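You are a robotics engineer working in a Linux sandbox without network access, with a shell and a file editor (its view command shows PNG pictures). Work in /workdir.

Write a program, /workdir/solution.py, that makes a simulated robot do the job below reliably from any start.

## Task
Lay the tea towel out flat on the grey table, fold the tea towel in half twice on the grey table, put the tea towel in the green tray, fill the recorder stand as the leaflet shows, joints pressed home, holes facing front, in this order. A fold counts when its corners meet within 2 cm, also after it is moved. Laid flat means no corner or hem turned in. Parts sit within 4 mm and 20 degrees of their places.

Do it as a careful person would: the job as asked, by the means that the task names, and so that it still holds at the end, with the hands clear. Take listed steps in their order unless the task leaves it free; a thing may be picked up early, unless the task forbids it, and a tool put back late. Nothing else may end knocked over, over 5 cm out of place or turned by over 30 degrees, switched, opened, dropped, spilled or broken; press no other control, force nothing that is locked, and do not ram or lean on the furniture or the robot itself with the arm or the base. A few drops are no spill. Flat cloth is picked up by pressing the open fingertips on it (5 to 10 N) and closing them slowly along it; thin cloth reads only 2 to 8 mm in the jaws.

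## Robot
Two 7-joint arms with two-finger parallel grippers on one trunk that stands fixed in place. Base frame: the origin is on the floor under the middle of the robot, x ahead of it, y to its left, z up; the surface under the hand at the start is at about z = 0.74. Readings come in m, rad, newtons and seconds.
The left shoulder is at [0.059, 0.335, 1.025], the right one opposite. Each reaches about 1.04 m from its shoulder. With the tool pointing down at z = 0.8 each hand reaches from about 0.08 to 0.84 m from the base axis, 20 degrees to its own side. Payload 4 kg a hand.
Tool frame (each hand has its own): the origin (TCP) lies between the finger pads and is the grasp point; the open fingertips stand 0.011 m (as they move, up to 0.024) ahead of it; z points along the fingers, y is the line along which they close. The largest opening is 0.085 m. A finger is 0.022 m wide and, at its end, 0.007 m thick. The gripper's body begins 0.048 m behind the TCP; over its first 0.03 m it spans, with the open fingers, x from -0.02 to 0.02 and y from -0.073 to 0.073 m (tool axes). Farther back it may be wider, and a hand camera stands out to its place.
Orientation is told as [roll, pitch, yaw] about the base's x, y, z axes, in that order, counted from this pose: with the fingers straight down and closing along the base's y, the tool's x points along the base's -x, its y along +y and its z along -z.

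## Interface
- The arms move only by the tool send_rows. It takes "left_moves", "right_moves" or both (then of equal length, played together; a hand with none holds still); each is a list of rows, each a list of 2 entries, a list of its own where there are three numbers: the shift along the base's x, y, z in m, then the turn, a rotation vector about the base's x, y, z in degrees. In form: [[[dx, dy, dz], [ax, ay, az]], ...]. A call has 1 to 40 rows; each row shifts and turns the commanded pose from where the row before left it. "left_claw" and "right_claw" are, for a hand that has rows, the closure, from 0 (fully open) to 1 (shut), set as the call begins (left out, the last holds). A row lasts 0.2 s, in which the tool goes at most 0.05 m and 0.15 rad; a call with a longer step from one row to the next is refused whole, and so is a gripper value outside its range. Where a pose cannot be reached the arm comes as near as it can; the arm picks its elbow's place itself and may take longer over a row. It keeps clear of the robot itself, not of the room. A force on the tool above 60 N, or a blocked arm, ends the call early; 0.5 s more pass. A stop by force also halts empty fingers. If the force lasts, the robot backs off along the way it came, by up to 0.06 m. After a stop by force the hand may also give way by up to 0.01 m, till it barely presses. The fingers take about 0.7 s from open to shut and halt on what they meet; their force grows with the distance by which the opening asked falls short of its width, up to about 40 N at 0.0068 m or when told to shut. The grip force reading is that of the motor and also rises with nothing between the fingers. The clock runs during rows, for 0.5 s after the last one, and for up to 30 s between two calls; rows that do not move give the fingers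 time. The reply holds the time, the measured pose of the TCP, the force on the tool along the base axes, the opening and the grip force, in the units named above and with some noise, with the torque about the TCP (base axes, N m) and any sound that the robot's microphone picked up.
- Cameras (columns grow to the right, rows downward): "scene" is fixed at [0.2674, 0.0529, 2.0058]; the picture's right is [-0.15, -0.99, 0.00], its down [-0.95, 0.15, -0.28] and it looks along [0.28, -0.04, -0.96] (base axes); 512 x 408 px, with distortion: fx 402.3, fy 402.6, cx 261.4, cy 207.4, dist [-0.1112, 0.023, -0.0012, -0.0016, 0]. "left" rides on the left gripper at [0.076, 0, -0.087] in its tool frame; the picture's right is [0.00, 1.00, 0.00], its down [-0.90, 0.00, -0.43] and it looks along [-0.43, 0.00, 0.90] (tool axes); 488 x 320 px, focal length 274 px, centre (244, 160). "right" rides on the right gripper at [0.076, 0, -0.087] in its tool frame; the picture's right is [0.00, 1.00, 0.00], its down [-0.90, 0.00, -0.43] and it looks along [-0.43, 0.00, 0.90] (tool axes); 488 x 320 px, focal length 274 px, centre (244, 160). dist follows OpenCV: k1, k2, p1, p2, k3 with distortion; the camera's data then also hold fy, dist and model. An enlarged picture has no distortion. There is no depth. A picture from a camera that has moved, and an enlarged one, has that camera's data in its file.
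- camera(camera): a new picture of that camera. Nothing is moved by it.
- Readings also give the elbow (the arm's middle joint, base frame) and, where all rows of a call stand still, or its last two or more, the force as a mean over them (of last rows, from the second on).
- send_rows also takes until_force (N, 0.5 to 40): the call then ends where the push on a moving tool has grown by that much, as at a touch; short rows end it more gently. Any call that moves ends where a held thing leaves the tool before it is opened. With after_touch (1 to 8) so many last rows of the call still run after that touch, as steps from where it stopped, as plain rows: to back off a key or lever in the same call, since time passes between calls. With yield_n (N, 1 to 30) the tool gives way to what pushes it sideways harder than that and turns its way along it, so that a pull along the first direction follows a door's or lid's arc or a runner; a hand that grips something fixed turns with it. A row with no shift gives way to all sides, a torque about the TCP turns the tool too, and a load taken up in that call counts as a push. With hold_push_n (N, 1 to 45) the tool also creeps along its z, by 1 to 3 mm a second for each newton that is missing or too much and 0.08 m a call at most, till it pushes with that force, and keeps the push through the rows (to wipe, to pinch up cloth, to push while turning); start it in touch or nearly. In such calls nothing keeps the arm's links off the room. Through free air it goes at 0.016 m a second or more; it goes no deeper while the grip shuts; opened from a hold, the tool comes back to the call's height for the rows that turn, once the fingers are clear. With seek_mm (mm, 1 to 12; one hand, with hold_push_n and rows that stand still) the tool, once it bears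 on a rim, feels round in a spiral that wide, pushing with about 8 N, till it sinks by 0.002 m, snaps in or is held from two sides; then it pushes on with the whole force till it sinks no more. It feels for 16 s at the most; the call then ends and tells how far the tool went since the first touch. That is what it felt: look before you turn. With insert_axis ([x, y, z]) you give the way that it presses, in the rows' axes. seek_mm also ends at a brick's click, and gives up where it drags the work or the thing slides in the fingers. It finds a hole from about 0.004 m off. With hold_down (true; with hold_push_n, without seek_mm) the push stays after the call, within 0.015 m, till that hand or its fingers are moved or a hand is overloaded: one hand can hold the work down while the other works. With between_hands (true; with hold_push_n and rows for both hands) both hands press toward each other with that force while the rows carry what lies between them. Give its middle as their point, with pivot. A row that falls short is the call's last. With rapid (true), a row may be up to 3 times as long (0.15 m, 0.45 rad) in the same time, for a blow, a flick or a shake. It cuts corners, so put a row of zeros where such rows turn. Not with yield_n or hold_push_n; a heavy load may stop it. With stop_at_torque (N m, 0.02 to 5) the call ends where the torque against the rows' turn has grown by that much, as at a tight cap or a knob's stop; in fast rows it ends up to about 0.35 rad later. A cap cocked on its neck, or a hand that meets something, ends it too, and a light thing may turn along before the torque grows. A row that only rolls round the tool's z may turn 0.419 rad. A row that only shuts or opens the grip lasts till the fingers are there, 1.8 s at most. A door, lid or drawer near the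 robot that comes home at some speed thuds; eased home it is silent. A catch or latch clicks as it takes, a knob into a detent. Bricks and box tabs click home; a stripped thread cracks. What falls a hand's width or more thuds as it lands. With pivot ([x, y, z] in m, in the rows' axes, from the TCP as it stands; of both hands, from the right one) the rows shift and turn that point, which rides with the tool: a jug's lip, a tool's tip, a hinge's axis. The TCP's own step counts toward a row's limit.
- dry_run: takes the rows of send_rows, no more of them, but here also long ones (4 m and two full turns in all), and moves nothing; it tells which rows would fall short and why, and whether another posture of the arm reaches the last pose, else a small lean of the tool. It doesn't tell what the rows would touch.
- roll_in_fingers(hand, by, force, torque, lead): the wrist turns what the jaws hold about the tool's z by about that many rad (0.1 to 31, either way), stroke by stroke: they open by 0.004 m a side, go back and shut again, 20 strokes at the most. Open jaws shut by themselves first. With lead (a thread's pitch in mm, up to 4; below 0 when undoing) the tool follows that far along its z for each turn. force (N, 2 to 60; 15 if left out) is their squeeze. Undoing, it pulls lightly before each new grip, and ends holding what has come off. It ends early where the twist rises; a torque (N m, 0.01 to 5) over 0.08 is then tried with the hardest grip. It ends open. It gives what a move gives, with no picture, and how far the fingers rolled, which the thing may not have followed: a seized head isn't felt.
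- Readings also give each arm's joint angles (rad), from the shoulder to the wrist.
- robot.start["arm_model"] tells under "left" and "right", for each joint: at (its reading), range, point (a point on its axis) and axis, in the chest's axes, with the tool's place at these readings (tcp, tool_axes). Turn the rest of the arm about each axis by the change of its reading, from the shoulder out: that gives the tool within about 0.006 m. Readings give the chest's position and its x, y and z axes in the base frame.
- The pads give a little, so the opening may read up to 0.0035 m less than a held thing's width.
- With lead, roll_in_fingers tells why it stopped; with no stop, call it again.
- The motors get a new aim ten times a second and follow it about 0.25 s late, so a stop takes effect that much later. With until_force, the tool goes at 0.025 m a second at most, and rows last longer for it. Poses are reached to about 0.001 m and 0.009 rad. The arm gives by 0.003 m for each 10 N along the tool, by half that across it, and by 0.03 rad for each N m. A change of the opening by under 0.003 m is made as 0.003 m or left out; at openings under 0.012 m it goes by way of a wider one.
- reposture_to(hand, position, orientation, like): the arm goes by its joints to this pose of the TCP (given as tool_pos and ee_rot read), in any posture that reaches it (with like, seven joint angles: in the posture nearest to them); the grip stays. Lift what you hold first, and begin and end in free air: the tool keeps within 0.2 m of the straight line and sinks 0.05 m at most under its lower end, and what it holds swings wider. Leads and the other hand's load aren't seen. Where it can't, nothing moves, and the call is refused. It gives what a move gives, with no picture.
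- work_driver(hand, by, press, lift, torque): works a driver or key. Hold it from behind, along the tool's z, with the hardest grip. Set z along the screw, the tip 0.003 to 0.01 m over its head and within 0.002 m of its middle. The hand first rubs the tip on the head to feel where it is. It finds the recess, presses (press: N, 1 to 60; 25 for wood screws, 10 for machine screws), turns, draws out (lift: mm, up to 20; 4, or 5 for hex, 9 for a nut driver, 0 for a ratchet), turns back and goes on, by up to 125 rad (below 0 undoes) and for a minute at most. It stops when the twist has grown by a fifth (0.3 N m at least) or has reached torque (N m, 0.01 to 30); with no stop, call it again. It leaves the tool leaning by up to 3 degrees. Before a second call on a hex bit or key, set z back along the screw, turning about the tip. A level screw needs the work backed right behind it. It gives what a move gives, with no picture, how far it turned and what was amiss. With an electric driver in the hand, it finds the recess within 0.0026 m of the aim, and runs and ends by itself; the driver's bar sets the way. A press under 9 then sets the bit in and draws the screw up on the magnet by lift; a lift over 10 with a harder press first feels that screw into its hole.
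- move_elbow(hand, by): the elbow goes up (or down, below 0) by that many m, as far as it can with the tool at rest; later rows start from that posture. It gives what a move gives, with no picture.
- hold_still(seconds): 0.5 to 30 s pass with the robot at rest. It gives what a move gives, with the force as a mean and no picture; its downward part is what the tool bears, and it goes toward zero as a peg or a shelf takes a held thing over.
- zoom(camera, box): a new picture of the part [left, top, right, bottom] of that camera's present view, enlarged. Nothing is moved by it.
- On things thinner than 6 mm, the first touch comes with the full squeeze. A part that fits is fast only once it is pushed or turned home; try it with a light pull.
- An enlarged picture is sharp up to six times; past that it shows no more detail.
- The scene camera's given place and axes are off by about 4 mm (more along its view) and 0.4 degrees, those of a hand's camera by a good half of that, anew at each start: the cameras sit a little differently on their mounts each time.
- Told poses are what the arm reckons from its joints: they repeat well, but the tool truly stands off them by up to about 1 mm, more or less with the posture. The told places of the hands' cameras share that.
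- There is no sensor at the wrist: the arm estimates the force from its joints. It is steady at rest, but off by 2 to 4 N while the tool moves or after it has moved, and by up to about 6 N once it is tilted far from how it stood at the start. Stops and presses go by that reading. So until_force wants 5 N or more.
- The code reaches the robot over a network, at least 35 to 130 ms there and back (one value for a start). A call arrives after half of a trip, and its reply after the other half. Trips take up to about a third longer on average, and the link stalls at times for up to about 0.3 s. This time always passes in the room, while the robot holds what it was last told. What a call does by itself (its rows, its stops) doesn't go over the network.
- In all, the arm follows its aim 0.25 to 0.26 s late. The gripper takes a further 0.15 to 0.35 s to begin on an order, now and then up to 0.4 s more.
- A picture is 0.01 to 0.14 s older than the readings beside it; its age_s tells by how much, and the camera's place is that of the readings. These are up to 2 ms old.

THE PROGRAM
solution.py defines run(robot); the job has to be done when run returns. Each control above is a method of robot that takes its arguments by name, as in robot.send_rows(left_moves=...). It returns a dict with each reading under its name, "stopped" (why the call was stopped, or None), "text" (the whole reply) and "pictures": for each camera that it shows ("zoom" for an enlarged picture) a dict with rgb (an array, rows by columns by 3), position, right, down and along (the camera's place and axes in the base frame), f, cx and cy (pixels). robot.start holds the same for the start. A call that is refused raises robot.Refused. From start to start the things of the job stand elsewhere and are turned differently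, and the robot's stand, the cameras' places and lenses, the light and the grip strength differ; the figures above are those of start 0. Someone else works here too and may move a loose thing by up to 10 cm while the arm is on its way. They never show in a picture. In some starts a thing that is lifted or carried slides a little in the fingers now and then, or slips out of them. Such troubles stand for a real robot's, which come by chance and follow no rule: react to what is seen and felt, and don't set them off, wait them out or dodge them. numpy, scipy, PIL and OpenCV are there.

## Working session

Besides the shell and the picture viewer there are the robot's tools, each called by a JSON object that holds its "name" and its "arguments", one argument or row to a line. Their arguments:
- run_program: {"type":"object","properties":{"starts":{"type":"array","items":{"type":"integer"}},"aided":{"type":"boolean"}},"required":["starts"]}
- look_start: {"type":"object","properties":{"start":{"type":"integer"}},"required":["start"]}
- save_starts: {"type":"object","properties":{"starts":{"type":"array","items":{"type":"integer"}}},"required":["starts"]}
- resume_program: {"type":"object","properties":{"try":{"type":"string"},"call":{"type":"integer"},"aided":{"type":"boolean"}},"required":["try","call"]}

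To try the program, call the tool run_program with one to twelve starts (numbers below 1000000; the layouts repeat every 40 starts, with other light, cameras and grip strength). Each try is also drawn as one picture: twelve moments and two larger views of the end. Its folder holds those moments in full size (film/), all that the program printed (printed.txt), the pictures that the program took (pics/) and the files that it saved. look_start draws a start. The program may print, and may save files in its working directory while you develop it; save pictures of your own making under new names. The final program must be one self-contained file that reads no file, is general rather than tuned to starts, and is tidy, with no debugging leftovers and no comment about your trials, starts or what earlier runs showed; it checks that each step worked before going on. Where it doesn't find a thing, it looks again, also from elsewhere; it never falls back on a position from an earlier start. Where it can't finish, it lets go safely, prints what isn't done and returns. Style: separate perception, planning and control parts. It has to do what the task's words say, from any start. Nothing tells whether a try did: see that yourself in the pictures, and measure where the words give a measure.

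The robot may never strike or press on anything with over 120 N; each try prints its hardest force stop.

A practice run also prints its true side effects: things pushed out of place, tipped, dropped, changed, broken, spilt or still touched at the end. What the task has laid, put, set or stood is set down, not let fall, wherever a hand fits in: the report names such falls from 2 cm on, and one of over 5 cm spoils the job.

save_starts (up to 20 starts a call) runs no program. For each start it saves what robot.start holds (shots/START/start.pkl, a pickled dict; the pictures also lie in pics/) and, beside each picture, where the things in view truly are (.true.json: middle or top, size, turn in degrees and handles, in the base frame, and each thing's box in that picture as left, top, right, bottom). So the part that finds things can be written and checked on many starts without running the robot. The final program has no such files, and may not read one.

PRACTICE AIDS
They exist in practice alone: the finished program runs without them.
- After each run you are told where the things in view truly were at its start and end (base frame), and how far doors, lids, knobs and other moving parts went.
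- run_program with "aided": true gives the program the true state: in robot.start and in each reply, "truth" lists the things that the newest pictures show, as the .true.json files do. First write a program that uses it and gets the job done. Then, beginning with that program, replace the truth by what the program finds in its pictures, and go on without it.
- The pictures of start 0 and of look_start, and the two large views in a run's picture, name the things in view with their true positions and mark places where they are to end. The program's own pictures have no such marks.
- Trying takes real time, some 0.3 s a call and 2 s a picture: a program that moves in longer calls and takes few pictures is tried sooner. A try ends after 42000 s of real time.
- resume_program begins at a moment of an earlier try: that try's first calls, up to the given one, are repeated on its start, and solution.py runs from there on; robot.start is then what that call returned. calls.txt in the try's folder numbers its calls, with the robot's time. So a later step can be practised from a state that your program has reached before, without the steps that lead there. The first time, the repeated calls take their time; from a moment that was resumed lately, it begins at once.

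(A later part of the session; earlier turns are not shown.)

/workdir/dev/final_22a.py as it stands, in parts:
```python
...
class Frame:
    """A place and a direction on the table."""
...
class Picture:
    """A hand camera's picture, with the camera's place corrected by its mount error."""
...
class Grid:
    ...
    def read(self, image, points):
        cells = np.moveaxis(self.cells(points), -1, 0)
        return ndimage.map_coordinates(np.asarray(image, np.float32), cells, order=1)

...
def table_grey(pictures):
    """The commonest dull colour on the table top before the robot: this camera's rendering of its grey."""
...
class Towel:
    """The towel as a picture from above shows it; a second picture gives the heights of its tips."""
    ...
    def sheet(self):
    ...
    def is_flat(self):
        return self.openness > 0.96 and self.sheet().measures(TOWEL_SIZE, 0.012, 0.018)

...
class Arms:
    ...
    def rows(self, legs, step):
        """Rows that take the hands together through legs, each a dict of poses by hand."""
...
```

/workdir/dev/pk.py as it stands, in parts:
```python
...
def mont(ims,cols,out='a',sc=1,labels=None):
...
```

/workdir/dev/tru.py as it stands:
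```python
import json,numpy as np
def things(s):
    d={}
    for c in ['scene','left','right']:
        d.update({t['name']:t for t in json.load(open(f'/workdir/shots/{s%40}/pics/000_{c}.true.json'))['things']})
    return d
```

View /workdir/view/a.png

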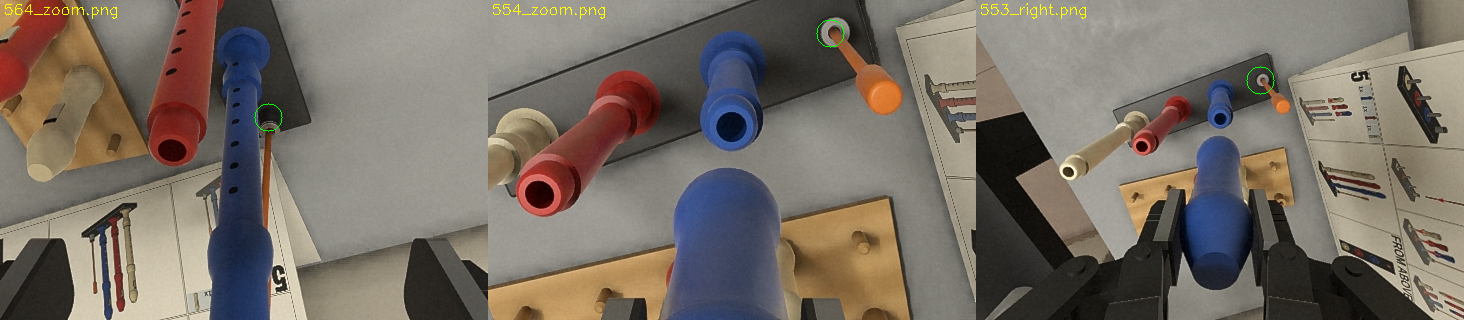

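View /workdir/view/b.png

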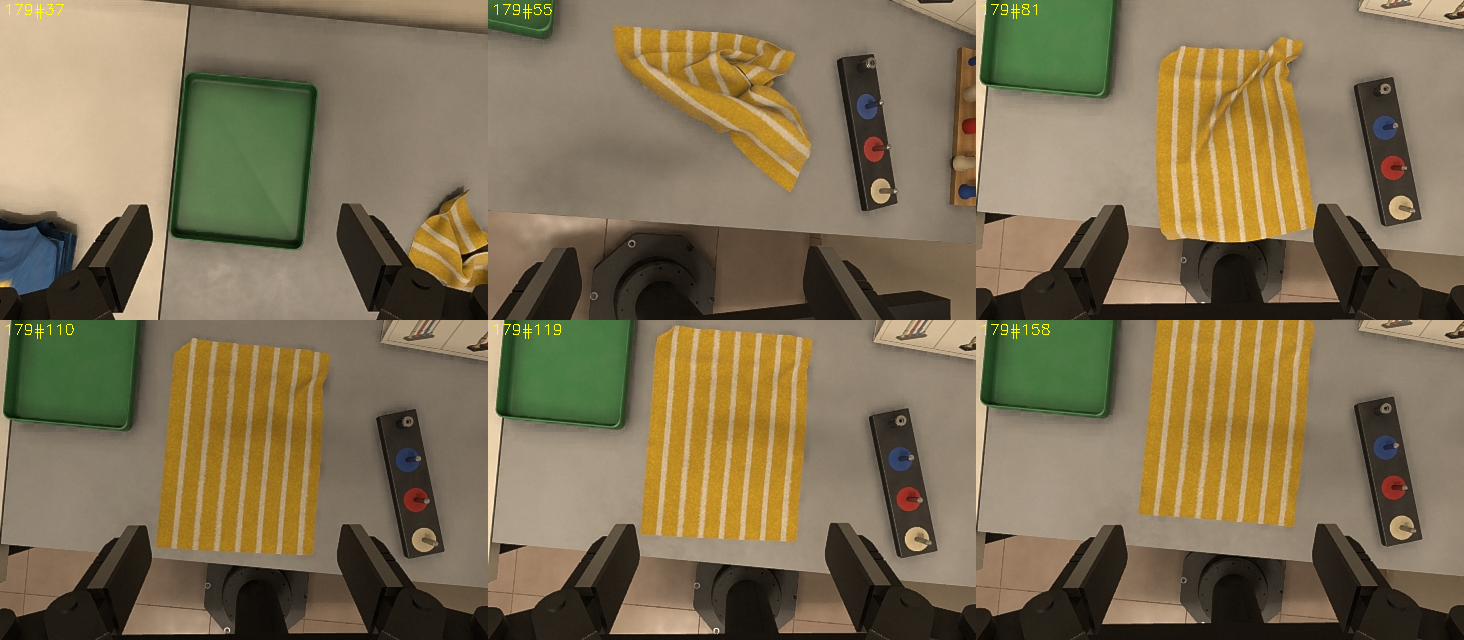

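```bash
cd /workdir/dev; rm ../view/b.png; cat > t61.py <<'EOF'
"""the last picture before the first fold in which the towel lies open, for each try of a batch"""
from lay import *; from pk import mont
import json
def load(f):
    c={k:np.array(v) if isinstance(v,list) else v for k,v in json.load(open(f[:-3]+'json')).items()}; c['rgb']=cv2.imread(f)[:,:,::-1].copy(); return c
ims,L=[],[]
for d in sorted(glob.glob(f'/workdir/runs/{sys.argv[1]}_*')):
    best=None; rows=[]; grey=table_grey([Picture(load(f)) for f in sorted(glob.glob(d+'/pics/0??_left.png'))[:5]]); every=[]
    for f in sorted(glob.glob(d+'/pics/*zoom.png'),key=lambda f:int(f.split('/')[-1].split('_')[0])):
        c=load(f)
        if c['along'][2]>-.975 or c['position'][2]<1.2: continue
        t=Towel([Picture(c,np.zeros(6),grey)],Frame(c['position'][:2]+[.05,0],0))
        if t.area>.005: every.append((f.split('/')[-1][:-9]+' %d'%(100*t.openness),c['rgb'][:,94:394]))
        if t.area>.005 and t.openness>.9:
            s=t.sheet(); rows.append((f.split('/')[-1][:-9],round(float(t.openness),2),(1000*s.sides).round().astype(int).tolist(),round(1000*s.fault),bool(t.is_flat()))); best=c['rgb'][:,84:404]
    print(d[-3:],rows if '337' in d else rows[-1:],flush=True); ims.append(best); L.append(d[-3:]+' #'+rows[-1][0])
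    if '337' in d: mont([e[1] for e in every],11,'c',.48,[e[0] for e in every])
mont(ims,4,'b',1.1,L)
EOF
timeout 560 python t61.py 111
```

```text
322 [('222', 1.02, [295, 394, 294, 390], 5, True)]
325 [('194', 0.99, [291, 384, 289, 388], 5, True)]
337 []
Traceback (most recent call last):
  File "/workdir/dev/t61.py", line 16, in <module>
    print(d[-3:],rows if '337' in d else rows[-1:],flush=True); ims.append(best); L.append(d[-3:]+' #'+rows[-1][0])
                                                                                                       ~~~~^^^^
IndexError: list index out of range
```

```bash
cd /workdir/dev; python - <<'EOF'
t=open('t61.py').read()
t=t.replace("flush=True); ims.append(best); L.append(d[-3:]+' #'+rows[-1][0])","flush=True)\n    if rows: ims.append(best); L.append(d[-3:]+' #'+rows[-1][0])")
open('t61.py','w').write(t)
EOF
timeout 560 python t61.py 111
```

```text
322 [('222', 1.02, [295, 394, 294, 390], 5, True)]
325 [('194', 0.99, [291, 384, 289, 388], 5, True)]
337 []
(1232, 1584, 3)
346 [('161', 1.02, [295, 393, 294, 390], 5, True)]
347 [('206', 1.01, [292, 389, 293, 393], 5, True)]
348 [('120', 1.0, [292, 393, 290, 388], 4, True)]
349 [('181', 1.01, [291, 390, 294, 392], 8, True)]
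351 [('124', 1.01, [293, 390, 290, 391], 3, True)]
355 [('122', 1.0, [291, 389, 292, 387], 4, True)]
356 [('111', 1.0, [290, 393, 293, 387], 5, True)]
358 [('121', 0.99, [288, 390, 290, 388], 4, True)]
359 [('295', 0.99, [287, 388, 292, 387], 8, True)]
(1056, 1408, 3)
```

View /workdir/view/b.png

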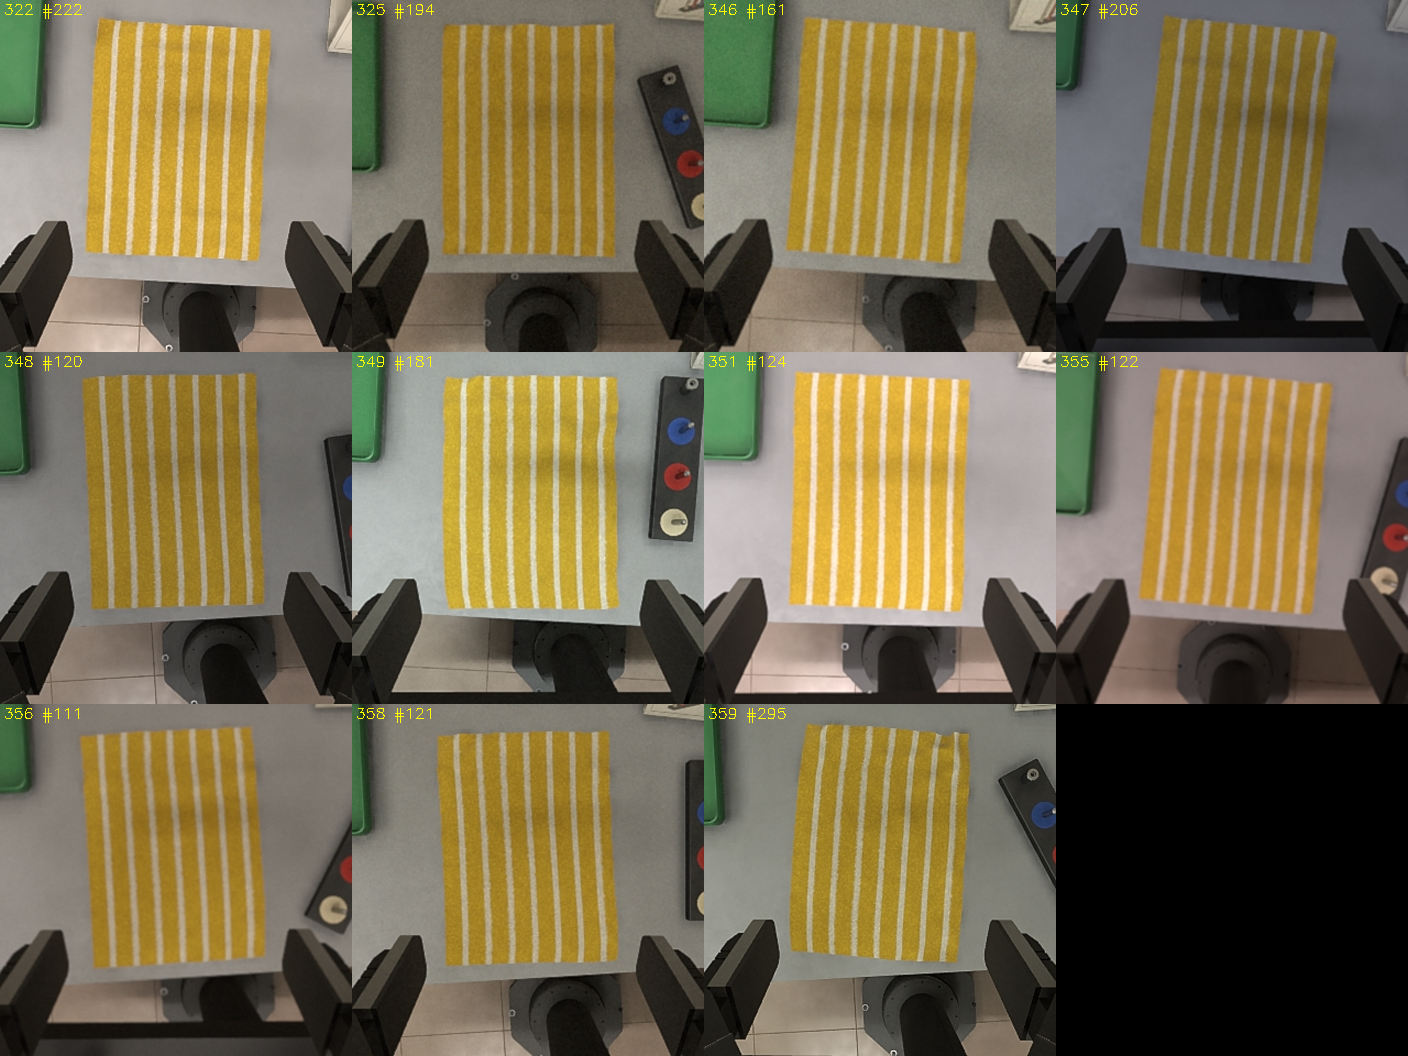

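View /workdir/view/c.png

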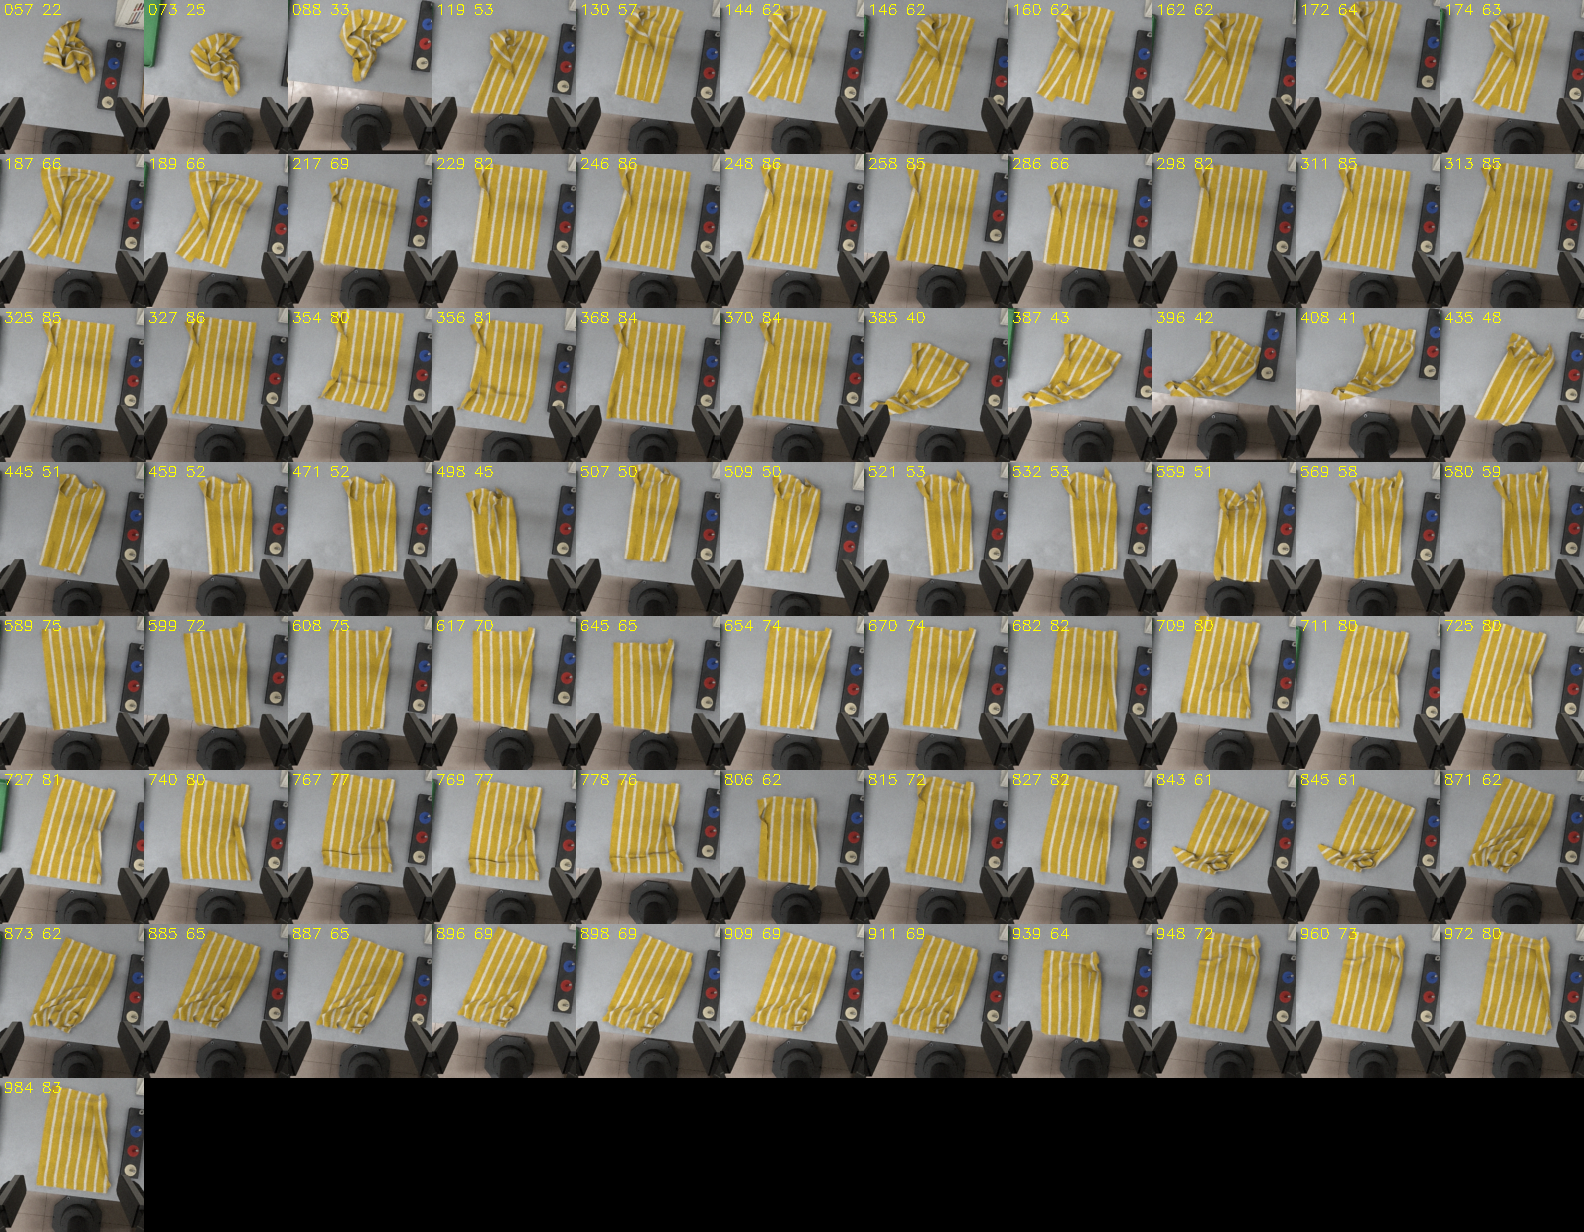

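```bash
cd /workdir; cmp solution.py runs/111_start359/solution.py && cmp solution.py dev/final_22a.py && echo "same as tested"; wc -l solution.py; sed -n 1,30p solution.py; grep -n "#" solution.py; grep -n "print(\|import \|open(\|np\.load\|imread\|imwrite" solution.py; for f in runs/111_*/printed.txt; do echo "$f: $(cat $f)"; done
```

```text
same as tested
2882 solution.py
"""Folds the tea towel into the tray, then fills the recorder stand.

The file has three parts: perception (pictures to poses), planning (poses to
hand poses, no robot calls) and control (the moves, each with its check).
Lengths are in metres, angles in degrees, places in the base frame.
"""
import contextlib
import functools
import itertools
from dataclasses import dataclass, field, replace

import cv2
import numpy as np
from scipy import ndimage, optimize, signal
from scipy.spatial.transform import Rotation

HANDS = ('left', 'right')
SIDE = {'left': 1, 'right': -1}
OTHER = {'left': 'right', 'right': 'left'}
UP = np.array([0.0, 0.0, 1.0])
TABLE_Z = 0.74
TABLE_SIZE = np.array([0.64, 1.2])
TRAY_SIZE = np.array([0.28, 0.225])
TRAY_RIM_Z = TABLE_Z + 0.03


class Trouble(Exception):
    """A step did not work."""


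87:# ============================================================================
88:# Perception
89:# ============================================================================
601:# Height and radius in mm along each kind of turned part, from its lower end.
858:# ============================================================================
859:# Planning
860:# ============================================================================
1822:# ============================================================================
1823:# Control
1824:# ============================================================================
7:import contextlib
8:import functools
9:import itertools
10:from dataclasses import dataclass, field, replace
12:import cv2
13:import numpy as np
14:from scipy import ndimage, optimize, signal
15:from scipy.spatial.transform import Rotation
506:    def is_open(self):
1338:    def ends_open(self, towel, lane):
1343:        return self.ends_open(towel, lane) and self.place_on(lane)[0] < hem_line(lane) + 0.07
2199:            in_vain = in_vain + 1 if towel.is_open() and in_vain < 2 else 0
2231:        opened, farthest = hem.ends_open(towel, lane), hem_line(lane)
2275:            legs = towel.is_open() and towel.bluntness()[corner] > least and ironing(towel.sheet(), corner, self.scene.obstacles())
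2882:        print('Not done:', line)
runs/111_start322/printed.txt: 
runs/111_start325/printed.txt: 
runs/111_start337/printed.txt: Not done: the towel does not lie folded in the tray (the towel does not lie flat)
runs/111_start346/printed.txt: 
runs/111_start347/printed.txt: 
runs/111_start348/printed.txt: 
runs/111_start349/printed.txt: 
runs/111_start351/printed.txt: 
runs/111_start355/printed.txt: 
runs/111_start356/printed.txt: 
runs/111_start358/printed.txt: 
runs/111_start359/printed.txt: 
```

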